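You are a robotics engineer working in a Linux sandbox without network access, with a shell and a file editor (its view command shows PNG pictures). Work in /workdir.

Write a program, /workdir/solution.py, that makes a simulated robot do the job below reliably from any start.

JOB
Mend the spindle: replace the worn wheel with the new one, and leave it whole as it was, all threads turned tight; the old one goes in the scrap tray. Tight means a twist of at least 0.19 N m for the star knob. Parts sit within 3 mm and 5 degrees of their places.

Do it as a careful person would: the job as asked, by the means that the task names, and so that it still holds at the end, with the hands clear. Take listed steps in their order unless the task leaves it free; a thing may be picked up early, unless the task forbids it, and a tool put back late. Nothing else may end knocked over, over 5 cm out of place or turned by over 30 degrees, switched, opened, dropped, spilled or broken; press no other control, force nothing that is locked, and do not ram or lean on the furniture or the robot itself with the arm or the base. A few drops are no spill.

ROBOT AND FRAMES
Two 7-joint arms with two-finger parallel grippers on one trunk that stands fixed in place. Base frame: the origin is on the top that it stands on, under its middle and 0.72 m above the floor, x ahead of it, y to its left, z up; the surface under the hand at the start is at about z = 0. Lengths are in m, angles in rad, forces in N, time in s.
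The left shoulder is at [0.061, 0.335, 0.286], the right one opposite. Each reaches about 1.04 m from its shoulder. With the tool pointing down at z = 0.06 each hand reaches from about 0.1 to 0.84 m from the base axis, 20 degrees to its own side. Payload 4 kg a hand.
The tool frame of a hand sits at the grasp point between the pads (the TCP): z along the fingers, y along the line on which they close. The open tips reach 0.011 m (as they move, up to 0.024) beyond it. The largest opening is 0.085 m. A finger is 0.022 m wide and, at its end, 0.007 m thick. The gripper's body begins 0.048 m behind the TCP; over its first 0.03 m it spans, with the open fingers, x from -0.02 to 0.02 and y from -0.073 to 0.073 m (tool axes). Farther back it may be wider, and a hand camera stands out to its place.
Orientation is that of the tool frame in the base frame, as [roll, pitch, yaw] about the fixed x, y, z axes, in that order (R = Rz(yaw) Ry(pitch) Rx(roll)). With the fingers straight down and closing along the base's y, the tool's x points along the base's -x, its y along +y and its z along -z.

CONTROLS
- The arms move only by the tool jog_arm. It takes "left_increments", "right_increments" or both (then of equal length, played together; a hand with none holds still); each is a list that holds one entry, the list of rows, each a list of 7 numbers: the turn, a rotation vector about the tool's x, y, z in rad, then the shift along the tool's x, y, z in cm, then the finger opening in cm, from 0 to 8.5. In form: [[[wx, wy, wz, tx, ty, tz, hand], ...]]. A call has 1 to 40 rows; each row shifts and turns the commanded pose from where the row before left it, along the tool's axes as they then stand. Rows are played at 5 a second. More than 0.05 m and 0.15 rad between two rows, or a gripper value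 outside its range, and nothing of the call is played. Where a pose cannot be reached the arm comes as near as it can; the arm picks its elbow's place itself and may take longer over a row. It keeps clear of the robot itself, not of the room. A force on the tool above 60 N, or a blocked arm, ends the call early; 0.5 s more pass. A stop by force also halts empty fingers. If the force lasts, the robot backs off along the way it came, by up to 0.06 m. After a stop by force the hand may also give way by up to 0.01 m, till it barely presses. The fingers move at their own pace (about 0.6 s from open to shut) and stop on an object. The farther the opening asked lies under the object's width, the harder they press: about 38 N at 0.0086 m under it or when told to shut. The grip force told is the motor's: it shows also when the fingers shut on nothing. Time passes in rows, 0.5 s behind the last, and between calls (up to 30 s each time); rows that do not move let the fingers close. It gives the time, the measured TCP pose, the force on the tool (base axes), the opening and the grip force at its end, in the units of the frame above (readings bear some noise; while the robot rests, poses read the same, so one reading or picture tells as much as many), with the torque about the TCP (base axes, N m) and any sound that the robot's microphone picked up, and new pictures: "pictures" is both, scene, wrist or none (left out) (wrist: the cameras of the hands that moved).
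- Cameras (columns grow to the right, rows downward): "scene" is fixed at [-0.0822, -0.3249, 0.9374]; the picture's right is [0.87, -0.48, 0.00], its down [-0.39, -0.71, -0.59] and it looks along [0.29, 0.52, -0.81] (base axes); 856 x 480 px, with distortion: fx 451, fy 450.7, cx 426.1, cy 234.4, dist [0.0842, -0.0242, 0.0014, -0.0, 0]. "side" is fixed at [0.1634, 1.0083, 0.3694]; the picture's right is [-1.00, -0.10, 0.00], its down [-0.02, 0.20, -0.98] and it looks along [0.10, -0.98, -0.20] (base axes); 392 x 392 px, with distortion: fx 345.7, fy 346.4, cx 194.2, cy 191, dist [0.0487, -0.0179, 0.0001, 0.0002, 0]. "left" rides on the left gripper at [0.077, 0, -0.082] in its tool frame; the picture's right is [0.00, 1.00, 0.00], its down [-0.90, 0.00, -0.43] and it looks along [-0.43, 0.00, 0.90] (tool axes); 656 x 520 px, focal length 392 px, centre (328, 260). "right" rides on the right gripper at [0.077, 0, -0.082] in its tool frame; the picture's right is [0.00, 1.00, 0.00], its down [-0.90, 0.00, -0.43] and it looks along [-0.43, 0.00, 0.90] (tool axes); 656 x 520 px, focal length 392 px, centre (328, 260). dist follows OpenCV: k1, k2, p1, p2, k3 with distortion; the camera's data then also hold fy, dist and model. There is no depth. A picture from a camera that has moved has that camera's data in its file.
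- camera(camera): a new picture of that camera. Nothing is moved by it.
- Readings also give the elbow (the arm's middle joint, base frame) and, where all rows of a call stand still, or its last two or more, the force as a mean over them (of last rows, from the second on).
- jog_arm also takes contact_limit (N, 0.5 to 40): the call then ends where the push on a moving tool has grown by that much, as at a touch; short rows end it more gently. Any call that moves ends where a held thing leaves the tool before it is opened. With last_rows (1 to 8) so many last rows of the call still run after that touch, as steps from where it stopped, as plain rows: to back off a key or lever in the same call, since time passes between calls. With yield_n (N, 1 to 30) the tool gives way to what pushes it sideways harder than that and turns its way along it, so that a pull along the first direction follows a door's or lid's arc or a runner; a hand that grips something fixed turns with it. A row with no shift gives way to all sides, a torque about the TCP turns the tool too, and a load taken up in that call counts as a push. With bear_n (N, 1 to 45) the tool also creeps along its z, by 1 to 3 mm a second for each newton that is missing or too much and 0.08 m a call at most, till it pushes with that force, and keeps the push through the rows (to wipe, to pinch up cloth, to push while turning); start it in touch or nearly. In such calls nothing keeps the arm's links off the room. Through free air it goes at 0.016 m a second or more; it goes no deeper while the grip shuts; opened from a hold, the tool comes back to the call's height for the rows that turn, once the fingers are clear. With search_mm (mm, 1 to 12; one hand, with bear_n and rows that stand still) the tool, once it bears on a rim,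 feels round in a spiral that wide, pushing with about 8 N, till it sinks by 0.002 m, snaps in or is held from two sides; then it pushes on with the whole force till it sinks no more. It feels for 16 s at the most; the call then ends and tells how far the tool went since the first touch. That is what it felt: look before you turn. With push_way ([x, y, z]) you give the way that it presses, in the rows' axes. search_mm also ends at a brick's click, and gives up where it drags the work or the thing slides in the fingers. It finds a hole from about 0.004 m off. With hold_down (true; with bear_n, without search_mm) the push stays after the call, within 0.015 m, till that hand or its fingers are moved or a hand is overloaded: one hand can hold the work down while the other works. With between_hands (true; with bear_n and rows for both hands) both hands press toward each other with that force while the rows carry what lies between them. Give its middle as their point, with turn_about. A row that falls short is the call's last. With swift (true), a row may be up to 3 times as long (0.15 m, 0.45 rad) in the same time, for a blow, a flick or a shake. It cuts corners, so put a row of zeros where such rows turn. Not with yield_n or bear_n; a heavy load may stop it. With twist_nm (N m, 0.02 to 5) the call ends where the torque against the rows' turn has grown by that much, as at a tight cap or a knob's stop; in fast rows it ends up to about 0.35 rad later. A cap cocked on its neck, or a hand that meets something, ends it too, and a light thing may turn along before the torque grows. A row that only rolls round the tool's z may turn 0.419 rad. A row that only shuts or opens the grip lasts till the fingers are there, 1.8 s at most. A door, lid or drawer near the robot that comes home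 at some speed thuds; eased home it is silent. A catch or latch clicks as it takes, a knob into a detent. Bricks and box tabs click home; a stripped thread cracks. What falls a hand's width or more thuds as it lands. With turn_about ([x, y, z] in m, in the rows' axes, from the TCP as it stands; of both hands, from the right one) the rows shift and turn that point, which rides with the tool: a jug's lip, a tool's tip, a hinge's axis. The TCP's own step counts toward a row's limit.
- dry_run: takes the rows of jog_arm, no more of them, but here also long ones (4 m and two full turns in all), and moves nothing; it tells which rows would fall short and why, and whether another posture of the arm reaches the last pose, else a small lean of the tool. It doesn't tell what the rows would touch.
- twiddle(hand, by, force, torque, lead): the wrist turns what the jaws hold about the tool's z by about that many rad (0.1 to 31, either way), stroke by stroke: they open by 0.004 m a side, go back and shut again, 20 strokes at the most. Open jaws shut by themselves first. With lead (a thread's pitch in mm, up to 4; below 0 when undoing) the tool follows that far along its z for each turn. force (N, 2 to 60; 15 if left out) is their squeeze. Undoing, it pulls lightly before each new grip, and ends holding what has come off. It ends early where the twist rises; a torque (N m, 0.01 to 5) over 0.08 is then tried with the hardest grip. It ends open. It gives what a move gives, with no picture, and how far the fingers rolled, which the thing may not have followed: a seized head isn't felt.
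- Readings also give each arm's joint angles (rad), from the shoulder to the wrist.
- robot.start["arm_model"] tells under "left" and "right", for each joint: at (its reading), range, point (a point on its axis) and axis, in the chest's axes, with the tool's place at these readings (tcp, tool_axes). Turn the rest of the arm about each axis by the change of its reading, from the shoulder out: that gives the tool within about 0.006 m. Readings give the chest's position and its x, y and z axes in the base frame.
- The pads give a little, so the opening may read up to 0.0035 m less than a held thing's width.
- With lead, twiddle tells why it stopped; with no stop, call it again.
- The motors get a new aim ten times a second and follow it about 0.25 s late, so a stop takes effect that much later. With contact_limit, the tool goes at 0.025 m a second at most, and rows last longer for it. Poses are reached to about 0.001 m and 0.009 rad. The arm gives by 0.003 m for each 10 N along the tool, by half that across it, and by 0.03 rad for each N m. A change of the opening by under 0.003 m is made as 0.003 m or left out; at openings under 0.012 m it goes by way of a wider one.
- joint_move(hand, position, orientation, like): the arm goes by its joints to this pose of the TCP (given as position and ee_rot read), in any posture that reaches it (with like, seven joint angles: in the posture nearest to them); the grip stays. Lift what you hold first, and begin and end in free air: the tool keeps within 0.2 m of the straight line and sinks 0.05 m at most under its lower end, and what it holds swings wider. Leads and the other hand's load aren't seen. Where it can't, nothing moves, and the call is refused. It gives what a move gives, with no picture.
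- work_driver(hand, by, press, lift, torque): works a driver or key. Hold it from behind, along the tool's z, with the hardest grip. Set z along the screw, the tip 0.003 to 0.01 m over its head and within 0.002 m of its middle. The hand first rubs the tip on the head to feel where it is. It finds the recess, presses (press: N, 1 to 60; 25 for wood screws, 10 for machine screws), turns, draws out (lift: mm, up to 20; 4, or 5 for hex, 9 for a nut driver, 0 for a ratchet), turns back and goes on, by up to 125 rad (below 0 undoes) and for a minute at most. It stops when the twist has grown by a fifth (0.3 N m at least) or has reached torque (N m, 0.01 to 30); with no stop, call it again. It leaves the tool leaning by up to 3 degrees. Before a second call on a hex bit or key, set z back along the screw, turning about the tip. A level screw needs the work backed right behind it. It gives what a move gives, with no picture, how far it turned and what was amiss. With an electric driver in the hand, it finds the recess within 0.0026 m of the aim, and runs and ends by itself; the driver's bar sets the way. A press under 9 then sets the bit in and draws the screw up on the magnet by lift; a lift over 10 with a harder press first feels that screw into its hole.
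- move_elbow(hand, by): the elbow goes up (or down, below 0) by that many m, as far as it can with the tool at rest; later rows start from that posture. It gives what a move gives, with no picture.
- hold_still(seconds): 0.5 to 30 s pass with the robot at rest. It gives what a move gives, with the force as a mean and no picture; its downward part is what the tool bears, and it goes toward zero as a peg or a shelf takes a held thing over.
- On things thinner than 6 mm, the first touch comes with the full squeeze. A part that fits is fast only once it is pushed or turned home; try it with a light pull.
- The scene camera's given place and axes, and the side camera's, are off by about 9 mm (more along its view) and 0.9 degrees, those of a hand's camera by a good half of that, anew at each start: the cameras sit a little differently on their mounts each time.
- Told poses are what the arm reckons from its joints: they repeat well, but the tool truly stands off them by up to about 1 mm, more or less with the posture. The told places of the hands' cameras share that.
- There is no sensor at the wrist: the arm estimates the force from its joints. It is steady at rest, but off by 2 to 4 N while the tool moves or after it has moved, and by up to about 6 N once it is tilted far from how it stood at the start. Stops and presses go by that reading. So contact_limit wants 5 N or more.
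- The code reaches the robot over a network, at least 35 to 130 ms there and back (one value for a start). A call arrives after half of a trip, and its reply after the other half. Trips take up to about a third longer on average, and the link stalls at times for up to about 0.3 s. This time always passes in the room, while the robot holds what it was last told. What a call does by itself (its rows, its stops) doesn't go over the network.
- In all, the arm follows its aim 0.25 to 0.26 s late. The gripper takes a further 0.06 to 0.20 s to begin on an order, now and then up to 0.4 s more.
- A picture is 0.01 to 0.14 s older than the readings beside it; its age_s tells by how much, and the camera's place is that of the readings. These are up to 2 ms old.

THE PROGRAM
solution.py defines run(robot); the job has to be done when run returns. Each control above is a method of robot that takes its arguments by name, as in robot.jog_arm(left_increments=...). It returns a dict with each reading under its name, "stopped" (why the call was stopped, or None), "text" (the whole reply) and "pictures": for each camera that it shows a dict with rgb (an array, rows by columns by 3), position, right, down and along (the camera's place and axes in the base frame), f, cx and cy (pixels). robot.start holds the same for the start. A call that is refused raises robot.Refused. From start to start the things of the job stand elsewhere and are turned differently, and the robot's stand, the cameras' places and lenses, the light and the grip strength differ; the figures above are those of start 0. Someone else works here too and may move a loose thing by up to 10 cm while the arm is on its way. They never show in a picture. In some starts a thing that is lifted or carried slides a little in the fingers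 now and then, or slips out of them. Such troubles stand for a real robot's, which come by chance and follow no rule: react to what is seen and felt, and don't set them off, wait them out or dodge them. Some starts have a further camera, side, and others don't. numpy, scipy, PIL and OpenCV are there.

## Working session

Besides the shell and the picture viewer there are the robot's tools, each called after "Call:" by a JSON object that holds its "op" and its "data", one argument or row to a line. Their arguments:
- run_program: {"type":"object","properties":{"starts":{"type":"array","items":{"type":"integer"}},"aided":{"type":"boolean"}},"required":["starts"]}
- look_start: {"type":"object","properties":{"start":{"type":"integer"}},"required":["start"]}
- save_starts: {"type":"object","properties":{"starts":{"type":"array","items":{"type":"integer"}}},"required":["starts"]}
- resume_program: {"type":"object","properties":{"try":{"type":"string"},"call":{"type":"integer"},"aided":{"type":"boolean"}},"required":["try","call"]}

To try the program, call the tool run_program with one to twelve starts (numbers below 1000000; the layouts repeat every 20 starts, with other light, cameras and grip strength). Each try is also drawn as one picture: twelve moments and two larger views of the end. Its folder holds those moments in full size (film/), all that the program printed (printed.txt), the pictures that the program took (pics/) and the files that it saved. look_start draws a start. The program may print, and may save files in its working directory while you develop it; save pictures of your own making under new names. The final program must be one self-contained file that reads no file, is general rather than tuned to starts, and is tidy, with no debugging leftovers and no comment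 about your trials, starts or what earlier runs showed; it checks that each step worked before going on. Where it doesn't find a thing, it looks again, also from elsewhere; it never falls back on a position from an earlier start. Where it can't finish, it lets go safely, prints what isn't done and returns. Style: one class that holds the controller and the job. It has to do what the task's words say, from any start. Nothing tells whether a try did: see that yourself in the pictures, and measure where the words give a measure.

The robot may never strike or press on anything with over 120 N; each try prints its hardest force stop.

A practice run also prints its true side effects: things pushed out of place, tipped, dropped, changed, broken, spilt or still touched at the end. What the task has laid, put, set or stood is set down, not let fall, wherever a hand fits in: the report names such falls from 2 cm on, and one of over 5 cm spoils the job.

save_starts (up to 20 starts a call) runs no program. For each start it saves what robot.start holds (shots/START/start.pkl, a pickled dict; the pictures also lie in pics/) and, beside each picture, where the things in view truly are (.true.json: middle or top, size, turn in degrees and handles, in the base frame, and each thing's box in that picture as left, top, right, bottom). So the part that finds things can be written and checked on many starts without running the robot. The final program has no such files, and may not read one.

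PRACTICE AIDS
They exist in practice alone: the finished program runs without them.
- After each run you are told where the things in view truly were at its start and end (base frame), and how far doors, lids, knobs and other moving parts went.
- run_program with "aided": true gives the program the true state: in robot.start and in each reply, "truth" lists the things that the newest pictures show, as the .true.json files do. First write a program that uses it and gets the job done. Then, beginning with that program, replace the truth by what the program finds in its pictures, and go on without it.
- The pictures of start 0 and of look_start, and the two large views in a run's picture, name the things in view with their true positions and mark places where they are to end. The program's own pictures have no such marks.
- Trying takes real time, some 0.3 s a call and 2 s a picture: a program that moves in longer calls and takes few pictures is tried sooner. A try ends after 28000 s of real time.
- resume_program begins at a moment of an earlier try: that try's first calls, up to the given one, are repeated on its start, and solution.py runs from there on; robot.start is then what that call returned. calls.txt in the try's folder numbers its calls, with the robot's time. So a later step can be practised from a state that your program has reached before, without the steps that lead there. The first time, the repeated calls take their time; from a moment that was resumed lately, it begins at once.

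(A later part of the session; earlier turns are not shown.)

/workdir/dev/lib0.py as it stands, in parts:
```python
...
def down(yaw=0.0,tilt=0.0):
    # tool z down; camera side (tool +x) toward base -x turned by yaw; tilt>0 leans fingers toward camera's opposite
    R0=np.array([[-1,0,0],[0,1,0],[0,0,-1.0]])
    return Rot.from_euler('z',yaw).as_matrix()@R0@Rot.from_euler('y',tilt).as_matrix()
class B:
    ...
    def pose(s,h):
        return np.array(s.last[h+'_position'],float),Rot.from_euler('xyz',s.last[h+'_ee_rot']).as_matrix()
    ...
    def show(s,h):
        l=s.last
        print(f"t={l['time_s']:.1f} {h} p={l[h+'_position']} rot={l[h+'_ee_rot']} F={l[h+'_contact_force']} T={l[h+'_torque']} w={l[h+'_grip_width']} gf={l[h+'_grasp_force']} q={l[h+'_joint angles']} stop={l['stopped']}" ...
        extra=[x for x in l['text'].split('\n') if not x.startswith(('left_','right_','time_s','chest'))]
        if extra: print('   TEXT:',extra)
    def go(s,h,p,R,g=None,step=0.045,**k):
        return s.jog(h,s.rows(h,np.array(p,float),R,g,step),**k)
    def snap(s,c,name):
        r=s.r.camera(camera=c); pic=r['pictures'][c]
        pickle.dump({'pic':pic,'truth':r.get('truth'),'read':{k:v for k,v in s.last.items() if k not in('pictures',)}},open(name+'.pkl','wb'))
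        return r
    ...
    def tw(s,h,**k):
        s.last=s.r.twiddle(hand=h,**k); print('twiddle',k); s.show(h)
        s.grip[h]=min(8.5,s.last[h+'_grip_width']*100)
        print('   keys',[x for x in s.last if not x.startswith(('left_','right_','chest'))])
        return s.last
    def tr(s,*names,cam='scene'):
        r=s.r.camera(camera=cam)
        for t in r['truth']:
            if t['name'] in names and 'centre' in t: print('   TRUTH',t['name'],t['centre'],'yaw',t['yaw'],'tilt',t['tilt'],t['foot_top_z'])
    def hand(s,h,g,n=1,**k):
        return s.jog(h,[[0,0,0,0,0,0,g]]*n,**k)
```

```bash
cd /workdir; d=$(ls -d runs/* | tail -1); echo $d; cat $d/printed.txt | cut -c1-520
```

```text
runs/003_start0
t=1.9 right p=[0.1922, 0.0701, 0.3001] rot=[-3.141, 0.002, -3.141] F=[-1.1, -1.1, 1.3] T=[0.25, 0.03, -0.04] w=0.0852 gf=0.1 q=[1.077, 0.295, -0.234, 1.541, 0.072, 1.314, 1.822] stop=None
   TEXT: ["right joints allow a turn about the tool's z of: [5.585, -2.094]"]
t=3.3 right p=[0.1935, 0.0696, 0.1398] rot=[-3.14, 0.0, -3.142] F=[-1.0, -0.9, 2.9] T=[0.14, -0.08, -0.02] w=0.06 gf=0.1 q=[1.115, 0.478, -0.185, 1.838, 0.115, 0.838, 1.784] stop=None
   TEXT: ["right joints allow a turn about the tool's z of: [5.411, -2.269]"]
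t=4.2 right p=[0.1925, 0.0698, 0.1113] rot=[-3.141, 0.002, -3.142] F=[-1.0, -0.4, 2.3] T=[0.27, 0.06, 0.09] w=0.06 gf=0.1 q=[1.122, 0.527, -0.178, 1.874, 0.133, 0.75, 1.768] stop=None
   TEXT: ["right joints allow a turn about the tool's z of: [4.887, -2.269]"]
t=5.7 right p=[0.1932, 0.07, 0.1128] rot=[-3.14, 0.002, -3.142] F=[0.2, -0.1, 4.2] T=[0.12, 0.09, -0.01] w=0.0408 gf=36.2 q=[1.122, 0.525, -0.178, 1.871, 0.133, 0.757, 1.768] stop=None
   TEXT: ["right joints allow a turn about the tool's z of: [4.887, -2.269]"]
   TRUTH star knob [0.193, 0.07, 0.091] yaw -90.0 tilt 0 [0.078, 0.104]
twiddle {'by': -6.28, 'lead': -1.75, 'force': 20, 'torque': 1.0}
t=45.8 right p=[0.1934, 0.0701, 0.1141] rot=[-3.133, -0.003, 3.136] F=[0.6, 1.5, 0.8] T=[-0.16, 0.27, -0.02] w=0.0607 gf=0.0 q=[0.778, 0.634, -0.696, 1.847, 0.518, 0.862, 1.407] stop=None
   TEXT: ['fingers rolled: -6.283', 'strokes: 4']
   keys ['stopped', 'text', 'time_s', 'fingers rolled', 'strokes', 'truth', 'pictures']
   TRUTH clamping flange [0.193, 0.07, 0.071] yaw -90.0 tilt 0 [0.064, 0.077]
   TRUTH star knob [0.193, 0.07, 0.092] yaw -91.0 tilt 0 [0.079, 0.105]
twiddle {'by': -6.28, 'lead': -1.75, 'force': 20, 'torque': 1.0}
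t=86.0 right p=[0.1932, 0.0703, 0.1155] rot=[-3.121, 0.0, -3.141] F=[0.4, 0.1, 3.4] T=[0.03, 0.15, 0.07] w=0.0607 gf=0.1 q=[0.759, 0.653, -0.745, 1.833, 0.559, 0.901, 1.37] stop=None
   TEXT: ['fingers rolled: -6.283', 'strokes: 4']
   keys ['stopped', 'text', 'time_s', 'fingers rolled', 'strokes', 'truth', 'pictures']
   TRUTH clamping flange [0.193, 0.07, 0.071] yaw -90.0 tilt 0 [0.064, 0.077]
   TRUTH star knob [0.193, 0.07, 0.094] yaw -91.0 tilt 0 [0.081, 0.107]
twiddle {'by': -6.28, 'lead': -1.75, 'force': 20, 'torque': 1.0}
t=126.2 right p=[0.193, 0.0703, 0.1177] rot=[-3.12, 0.003, 3.14] F=[0.7, 0.7, 1.5] T=[0.1, 0.27, 0.09] w=0.0607 gf=0.0 q=[0.747, 0.658, -0.77, 1.831, 0.576, 0.915, 1.353] stop=None
   TEXT: ['fingers rolled: -6.283', 'strokes: 4']
   keys ['stopped', 'text', 'time_s', 'fingers rolled', 'strokes', 'truth', 'pictures']
   TRUTH clamping flange [0.193, 0.07, 0.071] yaw -90.0 tilt 0 [0.064, 0.077]
   TRUTH star knob [0.193, 0.07, 0.096] yaw -91.0 tilt 0 [0.083, 0.109]
twiddle {'by': -6.28, 'lead': -1.75, 'force': 20, 'torque': 1.0}
t=167.1 right p=[0.193, 0.0701, 0.1198] rot=[-3.131, 0.006, 3.14] F=[0.7, -0.1, 1.1] T=[0.08, 0.11, 0.11] w=0.0607 gf=0.0 q=[0.735, 0.651, -0.784, 1.84, 0.583, 0.906, 1.346] stop=None
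   TEXT: ['fingers rolled: -6.283', 'strokes: 4']
   keys ['stopped', 'text', 'time_s', 'fingers rolled', 'strokes', 'truth', 'pictures']
   TRUTH clamping flange [0.193, 0.07, 0.071] yaw -90.0 tilt 0 [0.064, 0.077]
   TRUTH star knob [0.193, 0.07, 0.098] yaw -91.0 tilt 0 [0.085, 0.111]
twiddle {'by': -6.28, 'lead': -1.75, 'force': 20, 'torque': 1.0}
t=207.0 right p=[0.1926, 0.0701, 0.1215] rot=[-3.131, 0.007, 3.14] F=[-0.5, 0.4, 2.5] T=[0.03, 0.05, -0.02] w=0.0607 gf=0.1 q=[0.733, 0.649, -0.789, 1.838, 0.586, 0.913, 1.34] stop=None
   TEXT: ['fingers rolled: -6.283', 'strokes: 4']
   keys ['stopped', 'text', 'time_s', 'fingers rolled', 'strokes', 'truth', 'pictures']
   TRUTH clamping flange [0.193, 0.07, 0.071] yaw -90.0 tilt 0 [0.064, 0.077]
   TRUTH star knob [0.193, 0.07, 0.099] yaw -92.0 tilt 0 [0.086, 0.112]
twiddle {'by': -6.28, 'lead': -1.75, 'force': 20, 'torque': 1.0}
t=244.9 right p=[0.1927, 0.0706, 0.129] rot=[-3.124, 0.009, 3.134] F=[-1.7, 1.0, 0.0] T=[-0.1, -0.1, 0.03] w=0.0408 gf=37.8 q=[0.731, 0.642, -0.799, 1.822, 0.574, 0.942, 1.344] stop=it has come off its thread and is still held
   TEXT: ['fingers rolled: -6.283', 'strokes: 4', 'stopped: it has come off its thread and is still held']
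   keys ['stopped', 'text', 'time_s', 'fingers rolled', 'strokes', 'truth', 'pictures']
   TRUTH clamping flange [0.193, 0.07, 0.071] yaw -90.0 tilt 0 [0.064, 0.077]
   TRUTH star knob [0.193, 0.07, 0.106] yaw -92.0 tilt 1 [0.093, 0.12]
```

```bash
cd /workdir; cat runs/003_start0/calls.txt | tail -4; cat > dev/e3.py <<'E'
def run(robot):
    b=B(robot)
    S=np.array([0.193,0.07,0])
    h='right'
    b.grip[h]=3.0
    b.go(h,S+[0,0,0.19],down(),step=0.02)
    b.snap(h,'c0'); b.tr('star knob')
    P=np.array([0.33,-0.03,0])
    b.go(h,P+[0,0,0.19],down())
    b.snap(h,'c1')
    b.go(h,P+[0,0,0.045],down())
    b.go(h,P+[0,0,0.025],down(),contact_limit=6)
    b.tr('star knob',cam=h)
    b.hand(h,6.0)
    b.go(h,P+[0,0,0.09],down()); b.snap(h,'c2'); b.tr('star knob',cam=h)
    b.go(h,P+[0,0,0.16],down(),g=8.5)
    b.go(h,S+[0,0,0.16],down(),g=8.5); b.snap(h,'c3')
    b.go(h,S+[0,0,0.115],down(),g=8.5); b.snap(h,'c4')
    b.go(h,S+[0,0,0.16],down(),g=8.5)
    R=down(1.9,-0.75)
    b.go(h,S+[0,0,0.2],down(1.9),g=8.5)
    b.go(h,S+[0,0,0.075]-R[:,2]*0.05,R); b.snap(h,'c5')
    b.go(h,S+[0,0,0.2],down(1.9),g=8.5)
    b.go(h,S+[0,0,0.15],down(0),g=8.5)
E
cat dev/lib0.py dev/e3.py > solution.py
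```

```text
16 207.0 s twiddle
17 207.0 s camera
18 244.9 s twiddle
19 244.9 s camera
```

Call:
{"op": "resume_program", "data": {
  "try": "003_start0",
  "call": 18,
  "aided": true
}}

```text
start 0: the program ran to its end; ended at 269 s after 23 calls; force stops 0; side effects: none; picture: runs/004_start0/film.png
truly, at the start (base frame, m): spacer ring middle [0.193, 0.07, 0.024], turned -90.0 degrees; new wheel middle [0.154, 0.23, 0.018], turned 78.0 degrees; clamping flange middle [0.193, 0.07, 0.071], turned -90.0 degrees; star knob middle [0.193, 0.07, 0.091], turned -90.0 degrees; worn wheel middle [0.193, 0.07, 0.046], turned -90.0 degrees; scrap tray top [0.218, -0.15, 0.004], turned -90.0 degrees; leaflet middle [0.515, 0.013, 0.133], turned -94.0 degrees; scrap tray middle [0.218, -0.15, 0.013], turned -90.0 degrees
truly, at the end (base frame, m): spacer ring middle [0.193, 0.07, 0.024], turned -90.0 degrees; new wheel middle [0.154, 0.23, 0.018], turned 78.0 degrees; clamping flange middle [0.193, 0.07, 0.071], turned -90.0 degrees; star knob middle [0.33, -0.03, 0.013], turned -92.0 degrees; worn wheel middle [0.193, 0.07, 0.046], turned -90.0 degrees; scrap tray top [0.218, -0.15, 0.004], turned -90.0 degrees; scrap tray middle [0.218, -0.15, 0.013], turned -90.0 degrees; leaflet middle [0.515, 0.013, 0.133], turned -94.0 degrees
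 allow a turn about the tool's z of: [6.283, -1.92]"]
t=253.1 right p=[0.3296, -0.0298, 0.09] rot=[3.14, 0.0, -3.142] F=[0.7, 2.1, 1.9] T=[-0.19, 0.21, 0.18] w=0.06 gf=0.1 q=[0.314, 0.675, -0.771, 1.941, 0.658, 0.794, 1.682] stop=None
   TEXT: ["right joints allow a turn about the tool's z of: [6.283, -1.92]"]
   TRUTH star knob [0.33, -0.03, 0.013] yaw -92.0 tilt 0 [0.0, 0.026]
t=254.2 right p=[0.3304, -0.0304, 0.16] rot=[3.138, 0.002, -3.142] F=[0.1, -0.7, 1.6] T=[0.31, 0.17, -0.01] w=0.0847 gf=0.0 q=[0.227, 0.565, -0.887, 1.857, 0.527, 0.969, 1.794] stop=None
   TEXT: ["right joints allow a turn about the tool's z of: [6.283, -1.92]"]
t=255.7 right p=[0.1921, 0.0696, 0.1596] rot=[-3.142, 0.002, 3.14] F=[1.3, 1.6, 1.1] T=[0.04, 0.37, 0.13] w=0.0847 gf=0.0 q=[0.682, 0.59, -0.85, 1.799, 0.524, 0.995, 1.395] stop=None
   TEXT: ["right joints allow a turn about the tool's z of: [5.585, -2.269]"]
t=256.7 right p=[0.1926, 0.0695, 0.1143] rot=[-3.135, -0.004, -3.134] F=[-1.6, 0.0, 2.0] T=[0.02, -0.21, 0.11] w=0.0847 gf=0.1 q=[0.724, 0.665, -0.791, 1.848, 0.597, 0.892, 1.346] stop=None
   TEXT: ["right joints allow a turn about the tool's z of: [5.585, -2.269]"]
t=257.7 right p=[0.1937, 0.0706, 0.1612] rot=[3.138, 0.002, 3.14] F=[-1.0, 0.4, 2.1] T=[0.14, -0.12, -0.02] w=0.0847 gf=0.1 q=[0.679, 0.59, -0.852, 1.796, 0.525, 0.995, 1.398] stop=None
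   TEXT: ["right joints allow a turn about the tool's z of: [5.585, -2.269]"]
t=261.1 right p=[0.1933, 0.07, 0.2004] rot=[3.14, 0.002, -1.243] F=[-0.5, -1.7, 1.3] T=[0.26, -0.03, -0.02] w=0.0847 gf=0.1 q=[0.466, 0.827, -1.407, 1.726, 0.84, 1.344, 2.998] stop=None
   TEXT: ["right joints allow a turn about the tool's z of: [6.283, -0.349]"]
t=263.0 right p=[0.2032, 0.0374, 0.1114] rot=[-3.14, 0.749, -1.239] F=[0.0, 1.7, -0.2] T=[-0.23, 0.04, 0.29] w=0.0847 gf=0.0 q=[-0.155, 1.161, -1.396, 2.402, 1.831, 0.464, 2.557] stop=None
   TEXT: ["right joints allow a turn about the tool's z of: [5.76, -1.745]"]
t=265.2 right p=[0.1934, 0.0703, 0.1997] rot=[3.14, -0.003, -1.246] F=[1.1, -0.1, 2.3] T=[0.01, 0.23, -0.07] w=0.0847 gf=0.0 q=[0.469, 0.838, -1.415, 1.723, 0.848, 1.358, 2.988] stop=None
   TEXT: ["right joints allow a turn about the tool's z of: [6.283, -0.349]"]
t=268.6 right p=[0.1932, 0.0701, 0.149] rot=[-3.14, -0.004, -3.142] F=[0.6, -0.4, 3.2] T=[0.16, 0.31, 0.11] w=0.0847 gf=0.0 q=[0.668, 0.627, -0.876, 1.806, 0.567, 0.984, 1.361] stop=None
   TEXT: ["right joints allow a turn about the tool's z of: [5.585, -2.269]"]
```

```bash
cd /workdir; d=$(ls -d runs/* | tail -1); echo $d; grep -v 'joints allow' $d/printed.txt | cut -c1-520; ls $d/pics | grep png
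```

```text
runs/004_start0
t=246.2 right p=[0.193, 0.0697, 0.1907] rot=[-3.138, -0.004, -3.14] F=[-0.8, -0.2, 0.9] T=[0.14, 0.16, -0.09] w=0.0408 gf=37.6 q=[0.654, 0.552, -0.885, 1.745, 0.475, 1.079, 1.443] stop=None
   TRUTH star knob [0.193, 0.07, 0.168] yaw -92.0 tilt 1 [0.155, 0.181]
t=248.0 right p=[0.3309, -0.0306, 0.1889] rot=[3.136, 0.002, -3.141] F=[-0.6, -0.5, 1.1] T=[0.14, -0.05, 0.11] w=0.0408 gf=37.8 q=[0.197, 0.52, -0.918, 1.813, 0.475, 1.04, 1.843] stop=None
t=249.4 right p=[0.3291, -0.03, 0.0452] rot=[-3.138, 0.005, -3.14] F=[0.9, 0.1, 2.2] T=[0.02, 0.22, 0.18] w=0.0408 gf=37.7 q=[0.384, 0.749, -0.674, 1.977, 0.752, 0.682, 1.6] stop=None
t=250.8 right p=[0.3301, -0.0298, 0.0358] rot=[-3.14, -0.003, 3.14] F=[0.1, -1.3, 3.1] T=[0.23, 0.2, 0.03] w=0.0408 gf=38.0 q=[0.386, 0.771, -0.663, 1.976, 0.764, 0.665, 1.595] stop=stopped in row 1 (right hand): the force on the tool changed by as much as was asked; the commanded pose now lies on the row's line, as far along as the tool got
   TRUTH star knob [0.33, -0.03, 0.013] yaw -92.0 tilt 0 [0.0, 0.026]
t=252.0 right p=[0.3301, -0.0298, 0.0357] rot=[-3.14, -0.003, 3.14] F=[0.0, -1.0, 2.5] T=[0.25, 0.21, 0.03] w=0.06 gf=0.0 q=[0.386, 0.771, -0.663, 1.976, 0.764, 0.665, 1.595] stop=None
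t=253.1 right p=[0.3296, -0.0298, 0.09] rot=[3.14, 0.0, -3.142] F=[0.7, 2.1, 1.9] T=[-0.19, 0.21, 0.18] w=0.06 gf=0.1 q=[0.314, 0.675, -0.771, 1.941, 0.658, 0.794, 1.682] stop=None
   TRUTH star knob [0.33, -0.03, 0.013] yaw -92.0 tilt 0 [0.0, 0.026]
t=254.2 right p=[0.3304, -0.0304, 0.16] rot=[3.138, 0.002, -3.142] F=[0.1, -0.7, 1.6] T=[0.31, 0.17, -0.01] w=0.0847 gf=0.0 q=[0.227, 0.565, -0.887, 1.857, 0.527, 0.969, 1.794] stop=None
t=255.7 right p=[0.1921, 0.0696, 0.1596] rot=[-3.142, 0.002, 3.14] F=[1.3, 1.6, 1.1] T=[0.04, 0.37, 0.13] w=0.0847 gf=0.0 q=[0.682, 0.59, -0.85, 1.799, 0.524, 0.995, 1.395] stop=None
t=256.7 right p=[0.1926, 0.0695, 0.1143] rot=[-3.135, -0.004, -3.134] F=[-1.6, 0.0, 2.0] T=[0.02, -0.21, 0.11] w=0.0847 gf=0.1 q=[0.724, 0.665, -0.791, 1.848, 0.597, 0.892, 1.346] stop=None
t=257.7 right p=[0.1937, 0.0706, 0.1612] rot=[3.138, 0.002, 3.14] F=[-1.0, 0.4, 2.1] T=[0.14, -0.12, -0.02] w=0.0847 gf=0.1 q=[0.679, 0.59, -0.852, 1.796, 0.525, 0.995, 1.398] stop=None
t=261.1 right p=[0.1933, 0.07, 0.2004] rot=[3.14, 0.002, -1.243] F=[-0.5, -1.7, 1.3] T=[0.26, -0.03, -0.02] w=0.0847 gf=0.1 q=[0.466, 0.827, -1.407, 1.726, 0.84, 1.344, 2.998] stop=None
t=263.0 right p=[0.2032, 0.0374, 0.1114] rot=[-3.14, 0.749, -1.239] F=[0.0, 1.7, -0.2] T=[-0.23, 0.04, 0.29] w=0.0847 gf=0.0 q=[-0.155, 1.161, -1.396, 2.402, 1.831, 0.464, 2.557] stop=None
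t=265.2 right p=[0.1934, 0.0703, 0.1997] rot=[3.14, -0.003, -1.246] F=[1.1, -0.1, 2.3] T=[0.01, 0.23, -0.07] w=0.0847 gf=0.0 q=[0.469, 0.838, -1.415, 1.723, 0.848, 1.358, 2.988] stop=None
t=268.6 right p=[0.1932, 0.0701, 0.149] rot=[-3.14, -0.004, -3.142] F=[0.6, -0.4, 3.2] T=[0.16, 0.31, 0.11] w=0.0847 gf=0.0 q=[0.668, 0.627, -0.876, 1.806, 0.567, 0.984, 1.361] stop=None
028_right.png
029_scene.png
031_right.png
034_right.png
037_right.png
038_right.png
041_right.png
043_right.png
048_right.png
```

```bash
cd /workdir; cat > view.py <<'E'
import cv2,numpy as np,sys
# usage: view.py cols scale file[:x0,y0,x1,y1] ...
cols=int(sys.argv[1]); sc=float(sys.argv[2]); ims=[]
for a in sys.argv[3:]:
    f,_,c=a.partition(':'); im=cv2.imread(f)
    if c:
        x0,y0,x1,y1=map(int,c.split(',')); im=im[y0:y1,x0:x1]
    im=cv2.resize(im,None,fx=sc,fy=sc,interpolation=cv2.INTER_CUBIC if sc>1 else cv2.INTER_AREA)
    im=(255*(im/255.)**0.65).astype(np.uint8)
    cv2.putText(im,f.split('/')[-1][:-4],(3,14),0,0.45,(0,255,255),1)
    ims.append(im)
H=max(i.shape[0] for i in ims);W=max(i.shape[1] for i in ims)
ims=[cv2.copyMakeBorder(i,0,H-i.shape[0],0,W-i.shape[1],cv2.BORDER_CONSTANT) for i in ims]
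while len(ims)%cols: ims.append(np.zeros_like(ims[0]))
cv2.imwrite('v.png',np.vstack([np.hstack(ims[k:k+cols]) for k in range(0,len(ims),cols)]))
E
d=runs/004_start0/pics; python3 view.py 3 1.4 $d/028_right.png:150,150,500,520 $d/037_right.png:150,120,500,490 $d/041_right.png:150,60,500,430 $d/043_right.png:150,100,500,470 $d/048_right.png:150,100,500,470 $d/034_right.png:150,150,500,520
```

```text
(no output)
```

View /workdir/v.png

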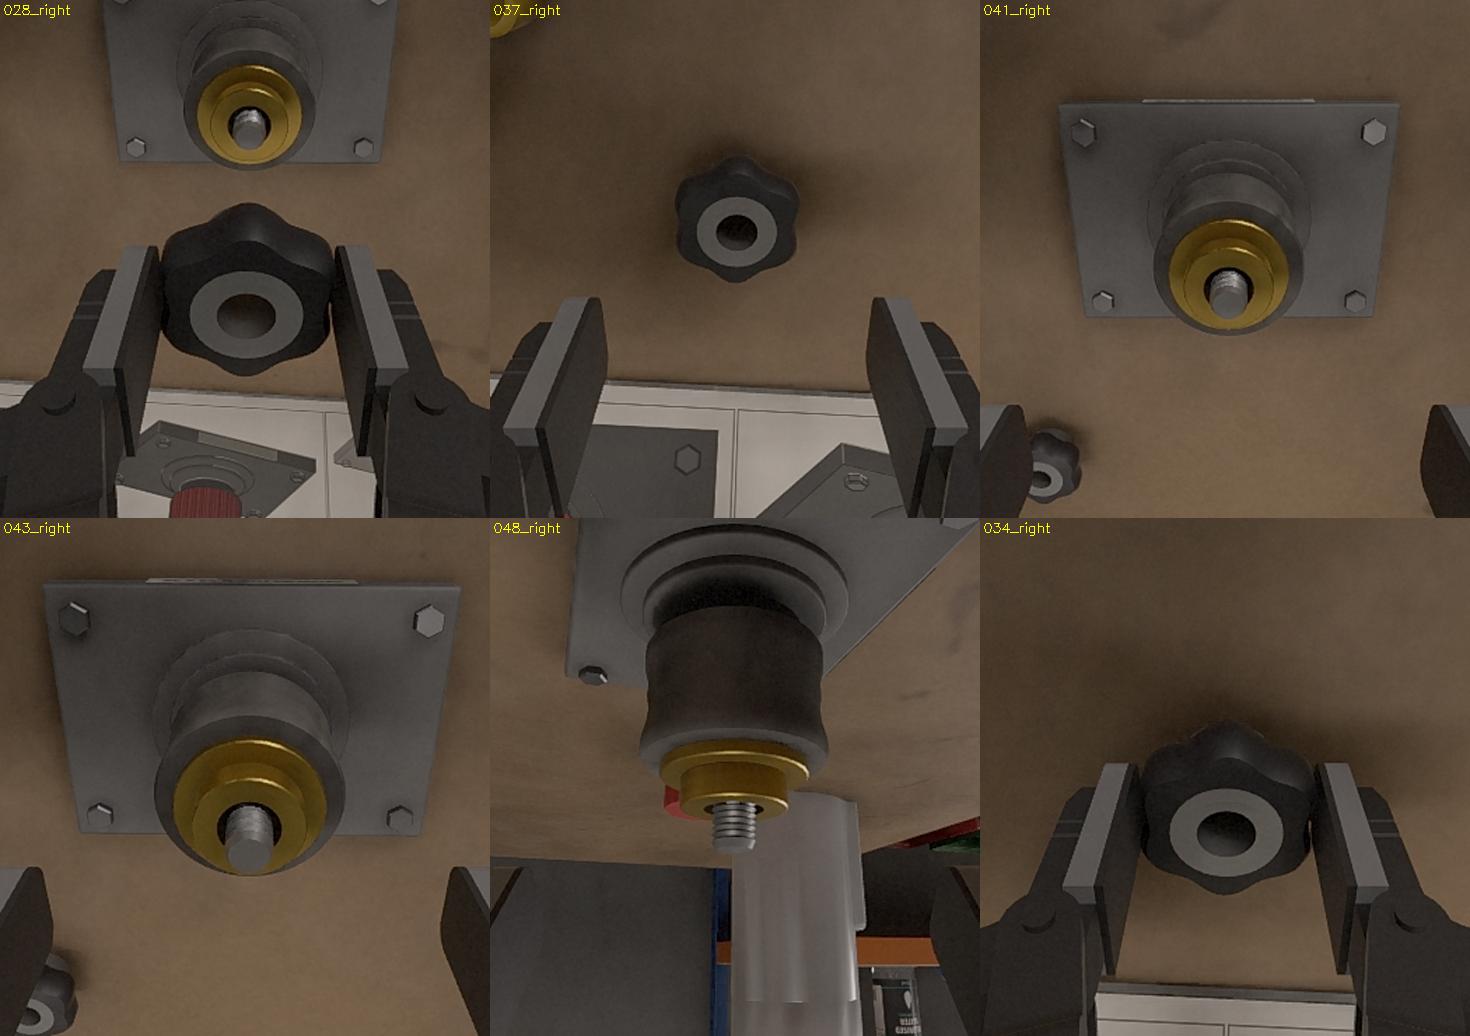

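```bash
cd /workdir; tail -2 runs/004_start0/calls.txt; sed -i "s/extra=\[x for x in l\['text'\].split('\\\\n') if not x.startswith(('left_','right_','time_s','chest'))\]/extra=[x for x in l['text'].split('\\\\n') if not x.startswith(('left_','right_','time_s','chest','stopped')) and 'joints allow' not in x]/" dev/lib0.py; sed -i "s/ q={l\[h+'_joint angles'\]} stop/ stop/" dev/lib0.py; cat > dev/e4.py <<'E'
def run(robot):
    b=B(robot)
    S=np.array([0.193,0.07,0])
    h='right'
    b.go(h,S+[0,0,0.11],down(),g=4.5)
    b.go(h,S+[0,0,0.0935],down(),step=0.01)
    b.hand(h,1.5,2); b.snap(h,'f0')
    b.go(h,S+[0,0,0.15],down(),step=0.012); b.snap(h,'f1'); b.tr('clamping flange',cam=h)
    P=np.array([0.33,0.07,0])
    b.go(h,P+[0,0,0.15],down()); 
    b.go(h,P+[0,0,0.04],down())
    b.go(h,P+[0,0,0.02],down(),contact_limit=6)
    b.hand(h,5.0)
    b.go(h,P+[0,0,0.09],down()); b.snap(h,'f2'); b.tr('clamping flange',cam=h)
    b.go(h,P+[0,0,0.16],down(),g=8.5)
    b.go(h,S+[0,0,0.16],down(),g=8.5); b.snap(h,'f3')
    b.go(h,S+[0,0,0.115],down(),g=8.5); b.snap(h,'f4')
    b.go(h,S+[0,0,0.058],down(),step=0.015)
    b.hand(h,4.0,2); b.snap(h,'f5')
    b.go(h,S+[0,0,0.15],down(),step=0.012); b.snap(h,'f6'); b.tr('worn wheel','spacer ring',cam=h)
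    T=np.array([0.235,-0.14,0])
    b.go(h,T+[0,0,0.15],down()); b.snap(h,'f7')
    b.go(h,T+[0,0,0.045],down())
    b.go(h,T+[0,0,0.025],down(),contact_limit=6)
    b.hand(h,7.0)
    b.go(h,T+[0,0,0.16],down()); b.snap(h,'f8'); b.tr('worn wheel',cam=h)
    b.go(h,S+[0,0,0.16],down(),g=8.5); b.snap(h,'f9')
    b.go(h,S+[0,0,0.115],down(),g=8.5); b.snap(h,'f10')
    R=down(1.9,-0.75)
    b.go(h,S+[0,0,0.2],down(1.9),g=8.5)
    b.go(h,S+[0,0,0.065]-R[:,2]*0.05,R); b.snap(h,'f11')
    b.go(h,S+[0,0,0.2],down(1.9),g=8.5)
    b.go(h,S+[0,0,0.17],down(0),g=8.5)
    W=np.array([0.154,0.23,0])
    for yaw in (0,0.5,1.0,1.57,-0.5,-1.0):
        rows=b.rows(h,W+[0,0,0.17],down(yaw))+b.rows(h,W+[0,0,0.03],down(yaw),frm=(W+[0,0,0.17],down(yaw)))
        print(yaw,robot.dry_run(right_increments=[rows])['text'])
E
cat dev/lib0.py dev/e4.py > solution.py
```

```text
40 265.2 s jog_arm
41 268.6 s jog_arm
```

Call:
{"op": "resume_program", "data": {
  "try": "004_start0",
  "call": 41,
  "aided": true
}}

```text
start 0: the program ran to its end; ended at 309 s after 48 calls; force stops 0; side effects: none; picture: runs/005_start0/film.png
truly, at the start (base frame, m): spacer ring middle [0.193, 0.07, 0.024], turned -90.0 degrees; new wheel middle [0.154, 0.23, 0.018], turned 78.0 degrees; clamping flange middle [0.193, 0.07, 0.071], turned -90.0 degrees; star knob middle [0.193, 0.07, 0.091], turned -90.0 degrees; worn wheel middle [0.193, 0.07, 0.046], turned -90.0 degrees; scrap tray top [0.218, -0.15, 0.004], turned -90.0 degrees; leaflet middle [0.515, 0.013, 0.133], turned -94.0 degrees; scrap tray middle [0.218, -0.15, 0.013], turned -90.0 degrees
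truly, at the end (base frame, m): spacer ring middle [0.193, 0.07, 0.024], turned -90.0 degrees; new wheel middle [0.154, 0.23, 0.018], turned 78.0 degrees; clamping flange middle [0.329, 0.07, 0.007], turned -90.0 degrees; star knob middle [0.33, -0.03, 0.013], turned -92.0 degrees; worn wheel middle [0.235, -0.14, 0.022], turned -90.0 degrees; scrap tray top [0.218, -0.15, 0.004], turned -90.0 degrees; scrap tray middle [0.218, -0.15, 0.013], turned -90.0 degrees; leaflet middle [0.515, 0.013, 0.133], turned -94.0 degrees
UTH worn wheel [0.193, 0.07, 0.137] yaw -90.0 tilt 0 [0.119, 0.155]
t=290.2 right p=[0.2363, -0.1408, 0.1497] rot=[-3.138, 0.0, -3.135] F=[0.8, 1.1, 1.2] T=[-0.09, 0.21, 0.13] w=0.054 gf=37.3 stop=None
t=291.5 right p=[0.2352, -0.1388, 0.0459] rot=[3.14, -0.002, 3.14] F=[-0.9, 1.9, 1.5] T=[-0.2, 0.06, 0.11] w=0.054 gf=37.7 stop=None
t=292.8 right p=[0.2348, -0.1397, 0.0346] rot=[-3.141, -0.002, 3.138] F=[0.1, 0.7, 2.9] T=[-0.21, 0.23, 0.11] w=0.054 gf=37.6 stop=stopped in row 1 (right hand): the force on the tool changed by as much as was asked; the commanded pose now lies on the row's line, as far along as the tool got
t=293.8 right p=[0.2349, -0.1397, 0.0346] rot=[-3.141, -0.002, 3.138] F=[0.5, 1.0, 2.6] T=[-0.18, 0.24, 0.13] w=0.0701 gf=0.0 stop=None
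t=295.2 right p=[0.235, -0.1396, 0.16] rot=[3.138, 0.004, 3.14] F=[0.5, 0.8, 2.4] T=[-0.05, 0.23, -0.02] w=0.0701 gf=0.2 stop=None
   TRUTH worn wheel [0.235, -0.14, 0.022] yaw -90.0 tilt 0 [0.004, 0.04]
t=297.1 right p=[0.1918, 0.0699, 0.1594] rot=[3.141, 0.0, -3.138] F=[-0.1, 0.6, 1.6] T=[-0.03, 0.08, 0.02] w=0.0852 gf=0.0 stop=None
t=297.9 right p=[0.1927, 0.0697, 0.1157] rot=[3.141, 0.0, -3.137] F=[1.6, 0.9, 2.4] T=[-0.02, 0.34, 0.08] w=0.0852 gf=0.0 stop=None
t=301.4 right p=[0.1942, 0.0696, 0.1995] rot=[3.134, 0.004, -1.245] F=[0.7, 1.3, 2.3] T=[-0.15, 0.2, 0.09] w=0.0852 gf=0.1 stop=None
t=303.3 right p=[0.203, 0.0369, 0.1024] rot=[-3.136, 0.745, -1.236] F=[-1.0, 4.4, 1.9] T=[-0.7, -0.04, 0.11] w=0.0852 gf=0.0 stop=None
t=305.5 right p=[0.1934, 0.0708, 0.2] rot=[-3.14, 0.002, -1.245] F=[-0.9, -0.3, 3.2] T=[0.05, -0.03, 0.13] w=0.0852 gf=0.0 stop=None
t=308.9 right p=[0.1938, 0.0693, 0.1703] rot=[-3.138, 0.003, 3.14] F=[-0.6, 0.6, 2.7] T=[-0.05, 0.03, 0.17] w=0.0852 gf=0.1 stop=None
0 right hand would fall short: row 5, 6, 7, 8 (row 5: the arm would meet the other arm; short by 0.032 m and 0.0 rad; another posture of the arm reaches the last pose)
0.5 every row is in reach
1.0 every row is in reach
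1.57 every row is in reach
-0.5 right hand would fall short: row 4 (row 4: the arm would meet the other arm; short by 0.017 m and 0.052 rad; no clear posture reaches the last pose from here; it does with the tool turned by [0.122, 0.227, 0.0] rad about the base axes)
-1.0 right hand would fall short: row 7, 8 (row 7: the arm would meet the other arm; short by 0.004 m and 0.017 rad; no clear posture reaches the last pose from here; it does with the tool turned by [0.052, 0.262, 0.0] rad about the base axes)
```

```bash
cd /workdir; d=$(ls -d runs/* | tail -1); echo $d; cat $d/printed.txt | cut -c1-420; ls $d/pics | grep png | xargs
```

```text
runs/005_start0
t=269.9 right p=[0.1931, 0.0704, 0.1108] rot=[3.14, 0.0, 3.14] F=[0.9, 1.2, 2.6] T=[-0.01, 0.37, 0.16] w=0.0449 gf=0.0 stop=None
t=270.8 right p=[0.1934, 0.0693, 0.0931] rot=[3.14, 0.0, 3.14] F=[0.3, 0.7, 2.9] T=[-0.02, 0.18, 0.16] w=0.0449 gf=0.1 stop=None
t=272.2 right p=[0.1934, 0.0694, 0.0931] rot=[3.14, 0.0, 3.14] F=[0.3, 0.3, 2.8] T=[-0.07, 0.2, 0.12] w=0.03 gf=37.7 stop=None
t=273.8 right p=[0.193, 0.0701, 0.1504] rot=[3.14, 0.0, 3.14] F=[0.6, 0.8, -0.5] T=[0.09, 0.25, 0.0] w=0.03 gf=37.4 stop=None
   TRUTH clamping flange [0.192, 0.07, 0.128] yaw -90.0 tilt 0 [0.121, 0.134]
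t=275.3 right p=[0.3311, 0.0707, 0.1497] rot=[-3.136, -0.002, -3.133] F=[0.7, 0.9, 0.9] T=[-0.08, 0.2, -0.04] w=0.03 gf=37.4 stop=None
t=276.5 right p=[0.3291, 0.0707, 0.0398] rot=[3.141, 0.005, -3.142] F=[-0.4, 1.3, 0.9] T=[-0.18, -0.02, 0.04] w=0.03 gf=38.1 stop=None
t=277.9 right p=[0.3296, 0.0702, 0.029] rot=[3.141, 0.005, -3.142] F=[-0.6, 2.2, 3.5] T=[-0.34, 0.03, 0.1] w=0.03 gf=37.7 stop=stopped in row 1 (right hand): the force on the tool changed by as much as was asked; the commanded pose now lies on the row's line, as far along as the tool got
t=279.0 right p=[0.3296, 0.0701, 0.0289] rot=[3.141, 0.005, 3.14] F=[-0.4, 2.3, 2.8] T=[-0.32, 0.02, 0.1] w=0.0499 gf=0.1 stop=None
t=280.0 right p=[0.3305, 0.0697, 0.09] rot=[3.136, -0.002, 3.14] F=[0.0, -0.4, 0.6] T=[0.31, 0.14, 0.05] w=0.0499 gf=0.1 stop=None
   TRUTH clamping flange [0.329, 0.07, 0.007] yaw -90.0 tilt 0 [0.0, 0.013]
t=281.1 right p=[0.3306, 0.0704, 0.1604] rot=[3.14, -0.002, 3.14] F=[0.4, -0.1, 1.1] T=[0.11, 0.26, 0.09] w=0.0852 gf=0.0 stop=None
t=282.6 right p=[0.193, 0.0701, 0.1597] rot=[-3.138, 0.0, 3.139] F=[0.7, 1.3, 0.9] T=[-0.14, 0.14, -0.01] w=0.0852 gf=0.1 stop=None
t=283.4 right p=[0.1927, 0.0699, 0.1146] rot=[-3.135, -0.003, -3.135] F=[-0.4, 0.5, 1.8] T=[0.02, 0.12, 0.07] w=0.0852 gf=0.1 stop=None
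t=284.8 right p=[0.1928, 0.0702, 0.0579] rot=[3.135, 0.004, 3.138] F=[0.3, 1.1, 3.2] T=[-0.21, 0.25, 0.06] w=0.0852 gf=0.1 stop=None
t=286.2 right p=[0.193, 0.0698, 0.0584] rot=[3.136, 0.005, 3.138] F=[0.7, 0.8, 3.5] T=[-0.24, 0.18, 0.03] w=0.054 gf=37.3 stop=None
t=288.4 right p=[0.1927, 0.0705, 0.1501] rot=[-3.141, 0.0, 3.14] F=[1.4, 1.2, 0.1] T=[-0.24, 0.29, 0.01] w=0.054 gf=37.8 stop=None
   TRUTH spacer ring [0.193, 0.07, 0.024] yaw -90.0 tilt 0 [0.02, 0.028]
   TRUTH worn wheel [0.193, 0.07, 0.137] yaw -90.0 tilt 0 [0.119, 0.155]
t=290.2 right p=[0.2363, -0.1408, 0.1497] rot=[-3.138, 0.0, -3.135] F=[0.8, 1.1, 1.2] T=[-0.09, 0.21, 0.13] w=0.054 gf=37.3 stop=None
t=291.5 right p=[0.2352, -0.1388, 0.0459] rot=[3.14, -0.002, 3.14] F=[-0.9, 1.9, 1.5] T=[-0.2, 0.06, 0.11] w=0.054 gf=37.7 stop=None
t=292.8 right p=[0.2348, -0.1397, 0.0346] rot=[-3.141, -0.002, 3.138] F=[0.1, 0.7, 2.9] T=[-0.21, 0.23, 0.11] w=0.054 gf=37.6 stop=stopped in row 1 (right hand): the force on the tool changed by as much as was asked; the commanded pose now lies on the row's line, as far along as the tool got
t=293.8 right p=[0.2349, -0.1397, 0.0346] rot=[-3.141, -0.002, 3.138] F=[0.5, 1.0, 2.6] T=[-0.18, 0.24, 0.13] w=0.0701 gf=0.0 stop=None
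t=295.2 right p=[0.235, -0.1396, 0.16] rot=[3.138, 0.004, 3.14] F=[0.5, 0.8, 2.4] T=[-0.05, 0.23, -0.02] w=0.0701 gf=0.2 stop=None
   TRUTH worn wheel [0.235, -0.14, 0.022] yaw -90.0 tilt 0 [0.004, 0.04]
t=297.1 right p=[0.1918, 0.0699, 0.1594] rot=[3.141, 0.0, -3.138] F=[-0.1, 0.6, 1.6] T=[-0.03, 0.08, 0.02] w=0.0852 gf=0.0 stop=None
t=297.9 right p=[0.1927, 0.0697, 0.1157] rot=[3.141, 0.0, -3.137] F=[1.6, 0.9, 2.4] T=[-0.02, 0.34, 0.08] w=0.0852 gf=0.0 stop=None
t=301.4 right p=[0.1942, 0.0696, 0.1995] rot=[3.134, 0.004, -1.245] F=[0.7, 1.3, 2.3] T=[-0.15, 0.2, 0.09] w=0.0852 gf=0.1 stop=None
t=303.3 right p=[0.203, 0.0369, 0.1024] rot=[-3.136, 0.745, -1.236] F=[-1.0, 4.4, 1.9] T=[-0.7, -0.04, 0.11] w=0.0852 gf=0.0 stop=None
t=305.5 right p=[0.1934, 0.0708, 0.2] rot=[-3.14, 0.002, -1.245] F=[-0.9, -0.3, 3.2] T=[0.05, -0.03, 0.13] w=0.0852 gf=0.0 stop=None
t=308.9 right p=[0.1938, 0.0693, 0.1703] rot=[-3.138, 0.003, 3.14] F=[-0.6, 0.6, 2.7] T=[-0.05, 0.03, 0.17] w=0.0852 gf=0.1 stop=None
0 right hand would fall short: row 5, 6, 7, 8 (row 5: the arm would meet the other arm; short by 0.032 m and 0.0 rad; another posture of the arm reaches the last pose)
0.5 every row is in reach
1.0 every row is in reach
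1.57 every row is in reach
-0.5 right hand would fall short: row 4 (row 4: the arm would meet the other arm; short by 0.017 m and 0.052 rad; no clear posture reaches the last pose from here; it does with the tool turned by [0.122, 0.227, 0.0] rad about the base axes)
-1.0 right hand would fall short: row 7, 8 (row 7: the arm would meet the other arm; short by 0.004 m and 0.017 rad; no clear posture reaches the last pose from here; it does with the tool turned by [0.052, 0.262, 0.0] rad about the base axes)
056_right.png 058_right.png 059_right.png 066_right.png 067_right.png 070_right.png 072_right.png 075_right.png 077_right.png 078_right.png 081_right.png 086_right.png 087_right.png 089_right.png 091_right.png 094_right.png
```

```bash
cd /workdir; d=runs/005_start0/pics; python3 view.py 4 1.0 $d/058_right.png:150,120,500,520 $d/066_right.png:150,120,500,520 $d/072_right.png:150,100,500,500 $d/077_right.png:150,100,500,500 $d/081_right.png:150,100,500,500 $d/086_right.png:150,60,500,460 $d/091_right.png:150,100,500,500 $d/094_right.png:150,100,500,500
```

```text
(no output)
```

View /workdir/v.png

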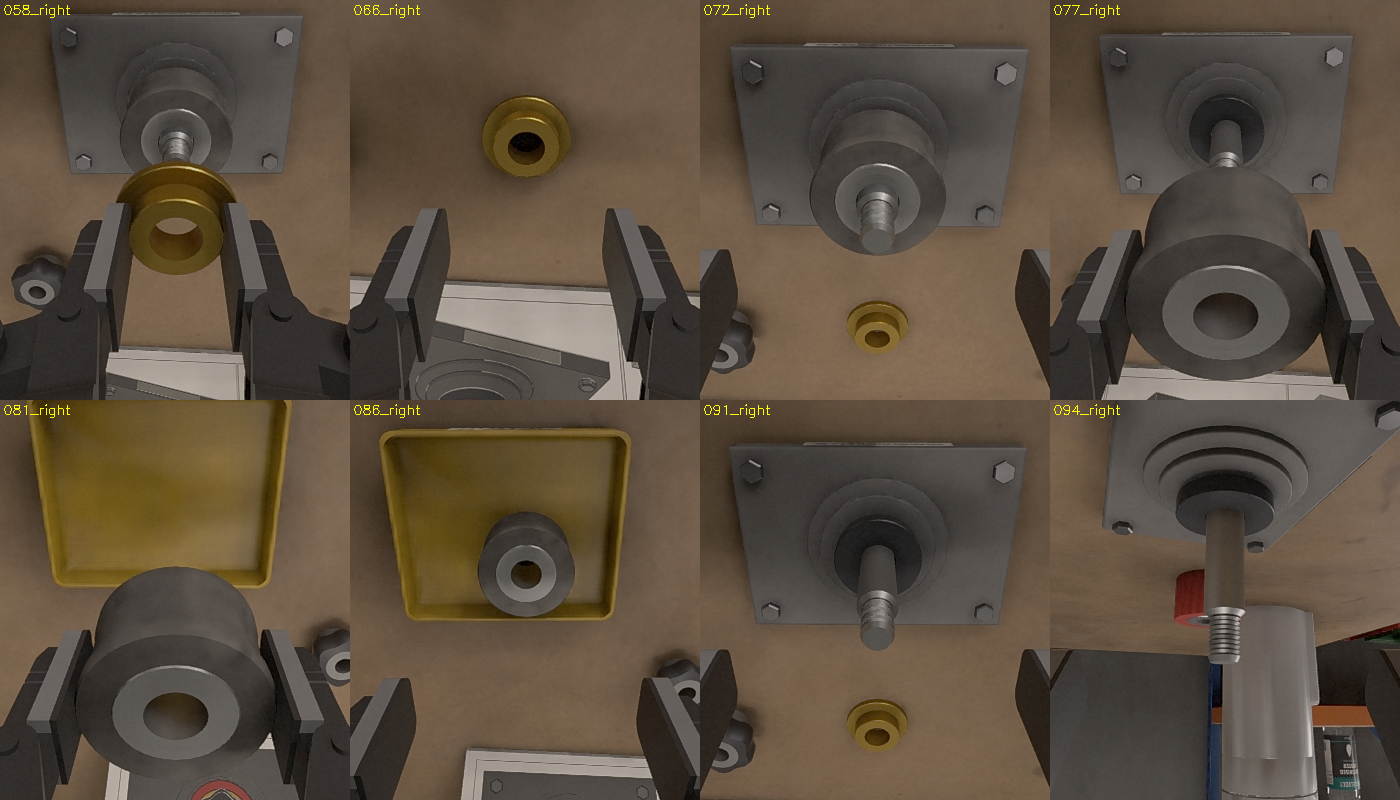

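```bash
cd /workdir; tail -7 runs/005_start0/calls.txt|head -2; cat > dev/e5.py <<'E'
def run(robot):
    b=B(robot)
    S=np.array([0.193,0.07,0])
    h='right'
    W=np.array([0.154,0.23,0]); R=down(1.0)
    b.go(h,W+[0,0,0.17],R,g=8.5); b.snap(h,'g0')
    b.go(h,W+[0,0,0.08],R); b.snap(h,'g1')
    b.go(h,W+[0,0,0.03],R,step=0.015)
    b.hand(h,4.0,2); b.snap(h,'g2')
    b.go(h,W+[0,0,0.15],R); b.tr('new wheel',cam=h)
    R=down(0.5)
    b.go(h,S+[0.0012,0,0.15],R); b.snap(h,'g3')
    b.go(h,S+[0.0012,0,0.128],R,step=0.01)
    b.go(h,S+[0.0012,0,0.05],R,step=0.005,contact_limit=8); b.tr('new wheel',cam=h)
    if b.pose(h)[0][2]>0.062:
        b.hand(h,4.0,3,bear_n=10,search_mm=4); b.tr('new wheel',cam=h)
        p=b.pose(h)[0]
        b.go(h,[p[0],p[1],0.05],R,step=0.005,contact_limit=8); b.tr('new wheel',cam=h)
    b.hand(h,7.5)
    p=b.pose(h)[0]
    b.go(h,[p[0],p[1],0.15],R); b.snap(h,'g4'); b.tr('new wheel',cam=h)
    P=np.array([0.3296,0.07,0])
    b.go(h,P+[0,0,0.15],R,g=4.5)
    b.go(h,P+[0,0,0.06],R); b.go(h,P+[0,0,0.0292],R,step=0.01)
    b.hand(h,1.5,2)
    b.go(h,P+[0,0,0.15],R)
    b.go(h,S+[0,0.002,0.15],R); b.snap(h,'g5'); b.tr('clamping flange',cam=h)
    b.go(h,S+[0,0.002,0.128],R,step=0.01)
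    b.go(h,S+[0,0.002,0.085],R,step=0.005,contact_limit=8); b.tr('clamping flange',cam=h)
    if b.pose(h)[0][2]>0.096:
        b.hand(h,1.5,3,bear_n=10,search_mm=4); b.tr('clamping flange',cam=h)
        p=b.pose(h)[0]
        b.go(h,[p[0],p[1],0.085],R,step=0.005,contact_limit=8); b.tr('clamping flange',cam=h)
    b.hand(h,4.5)
    p=b.pose(h)[0]
    b.go(h,[p[0],p[1],0.15],R); b.snap(h,'g6'); b.tr('clamping flange',cam=h)
    P=np.array([0.33,-0.03,0]); R=down(0)
    b.go(h,P+[0,0,0.15],R,g=6)
    b.go(h,P+[0,0,0.07],R); b.go(h,P+[0,0,0.034],R,step=0.01)
    b.hand(h,3,2)
    b.go(h,P+[0,0,0.16],R)
    b.go(h,S+[0,0,0.16],R); b.snap(h,'g7'); b.tr('star knob',cam=h)
    b.go(h,S+[0,0,0.132],R,step=0.01)
    b.go(h,S+[0,0,0.11],R,step=0.005,contact_limit=6); b.tr('star knob',cam=h)
    for i in range(7):
        r=b.tw(h,by=6.28,lead=1.75,force=20,torque=0.3)
        b.tr('star knob',cam=h)
        if r['stopped']: break
E
cat dev/lib0.py dev/e5.py > solution.py
```

```text
83 308.9 s jog_arm
84 308.9 s dry_run
```

Call:
{"op": "resume_program", "data": {
  "try": "005_start0",
  "call": 83,
  "aided": true
}}

```text
start 0: the program ran to its end; ended at 538 s after 56 calls; force stops 0; side effects: none; picture: runs/006_start0/film.png
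truly, at the start (base frame, m): spacer ring middle [0.193, 0.07, 0.024], turned -90.0 degrees; new wheel middle [0.154, 0.23, 0.018], turned 78.0 degrees; clamping flange middle [0.193, 0.07, 0.071], turned -90.0 degrees; star knob middle [0.193, 0.07, 0.091], turned -90.0 degrees; worn wheel middle [0.193, 0.07, 0.046], turned -90.0 degrees; scrap tray top [0.218, -0.15, 0.004], turned -90.0 degrees; leaflet middle [0.515, 0.013, 0.133], turned -94.0 degrees; scrap tray middle [0.218, -0.15, 0.013], turned -90.0 degrees
truly, at the end (base frame, m): spacer ring middle [0.193, 0.07, 0.024], turned -90.0 degrees; new wheel middle [0.193, 0.07, 0.046], turned 49.0 degrees; clamping flange middle [0.193, 0.07, 0.071], turned -90.0 degrees; star knob middle [0.193, 0.07, 0.091], turned -32.0 degrees; worn wheel middle [0.235, -0.14, 0.022], turned -90.0 degrees; scrap tray middle [0.218, -0.15, 0.013], turned -90.0 degrees; leaflet middle [0.515, 0.013, 0.133], turned -94.0 degrees
 [0.088, 0.114]
twiddle {'by': 6.28, 'lead': 1.75, 'force': 20, 'torque': 0.3}
t=375.0 right p=[0.1931, 0.0699, 0.1215] rot=[-3.142, -0.005, 0.0] F=[0.2, -1.0, 2.3] T=[0.19, 0.09, -0.02] w=0.0607 gf=0.1 stop=None
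   TEXT: ['fingers rolled: 6.283', 'strokes: 3']
   keys ['stopped', 'text', 'time_s', 'fingers rolled', 'strokes', 'truth', 'pictures']
   TRUTH star knob [0.193, 0.07, 0.099] yaw -92.0 tilt 0 [0.086, 0.112]
twiddle {'by': 6.28, 'lead': 1.75, 'force': 20, 'torque': 0.3}
t=407.9 right p=[0.1932, 0.0701, 0.12] rot=[3.134, -0.009, 0.004] F=[2.4, 0.6, 2.2] T=[-0.01, 0.52, 0.16] w=0.0607 gf=0.0 stop=None
   TEXT: ['fingers rolled: 6.283', 'strokes: 4']
   keys ['stopped', 'text', 'time_s', 'fingers rolled', 'strokes', 'truth', 'pictures']
   TRUTH star knob [0.193, 0.07, 0.097] yaw -93.0 tilt 0 [0.084, 0.11]
twiddle {'by': 6.28, 'lead': 1.75, 'force': 20, 'torque': 0.3}
t=440.5 right p=[0.193, 0.0702, 0.1185] rot=[3.137, -0.009, 0.003] F=[-0.4, 1.1, 1.7] T=[-0.12, 0.08, -0.03] w=0.0607 gf=0.1 stop=None
   TEXT: ['fingers rolled: 6.283', 'strokes: 4']
   keys ['stopped', 'text', 'time_s', 'fingers rolled', 'strokes', 'truth', 'pictures']
   TRUTH star knob [0.193, 0.07, 0.095] yaw -93.0 tilt 0 [0.082, 0.108]
twiddle {'by': 6.28, 'lead': 1.75, 'force': 20, 'torque': 0.3}
t=473.6 right p=[0.1934, 0.0704, 0.1174] rot=[3.115, -0.014, -0.002] F=[-0.1, 0.6, 3.3] T=[0.04, 0.15, 0.02] w=0.0607 gf=0.0 stop=None
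   TEXT: ['fingers rolled: 6.283', 'strokes: 4']
   keys ['stopped', 'text', 'time_s', 'fingers rolled', 'strokes', 'truth', 'pictures']
   TRUTH star knob [0.193, 0.07, 0.094] yaw -93.0 tilt 0 [0.081, 0.107]
twiddle {'by': 6.28, 'lead': 1.75, 'force': 20, 'torque': 0.3}
t=507.6 right p=[0.1926, 0.0706, 0.1159] rot=[3.117, -0.016, -0.002] F=[-0.5, 1.3, 3.7] T=[-0.13, 0.11, 0.09] w=0.0607 gf=0.0 stop=None
   TEXT: ['fingers rolled: 6.283', 'strokes: 4']
   keys ['stopped', 'text', 'time_s', 'fingers rolled', 'strokes', 'truth', 'pictures']
   TRUTH star knob [0.193, 0.07, 0.092] yaw -95.0 tilt 0 [0.079, 0.105]
twiddle {'by': 6.28, 'lead': 1.75, 'force': 20, 'torque': 0.3}
t=538.3 right p=[0.1932, 0.0699, 0.1138] rot=[3.138, -0.03, -0.901] F=[-0.6, -1.5, 0.3] T=[0.31, 0.1, 0.11] w=0.0605 gf=0.0 stop=the twist at the wrist rose to the torque asked for
   TEXT: ['fingers rolled: 4.555', 'strokes: 4']
   keys ['stopped', 'text', 'time_s', 'fingers rolled', 'strokes', 'truth', 'pictures']
   TRUTH star knob [0.193, 0.07, 0.091] yaw -32.0 tilt 0 [0.078, 0.104]
```

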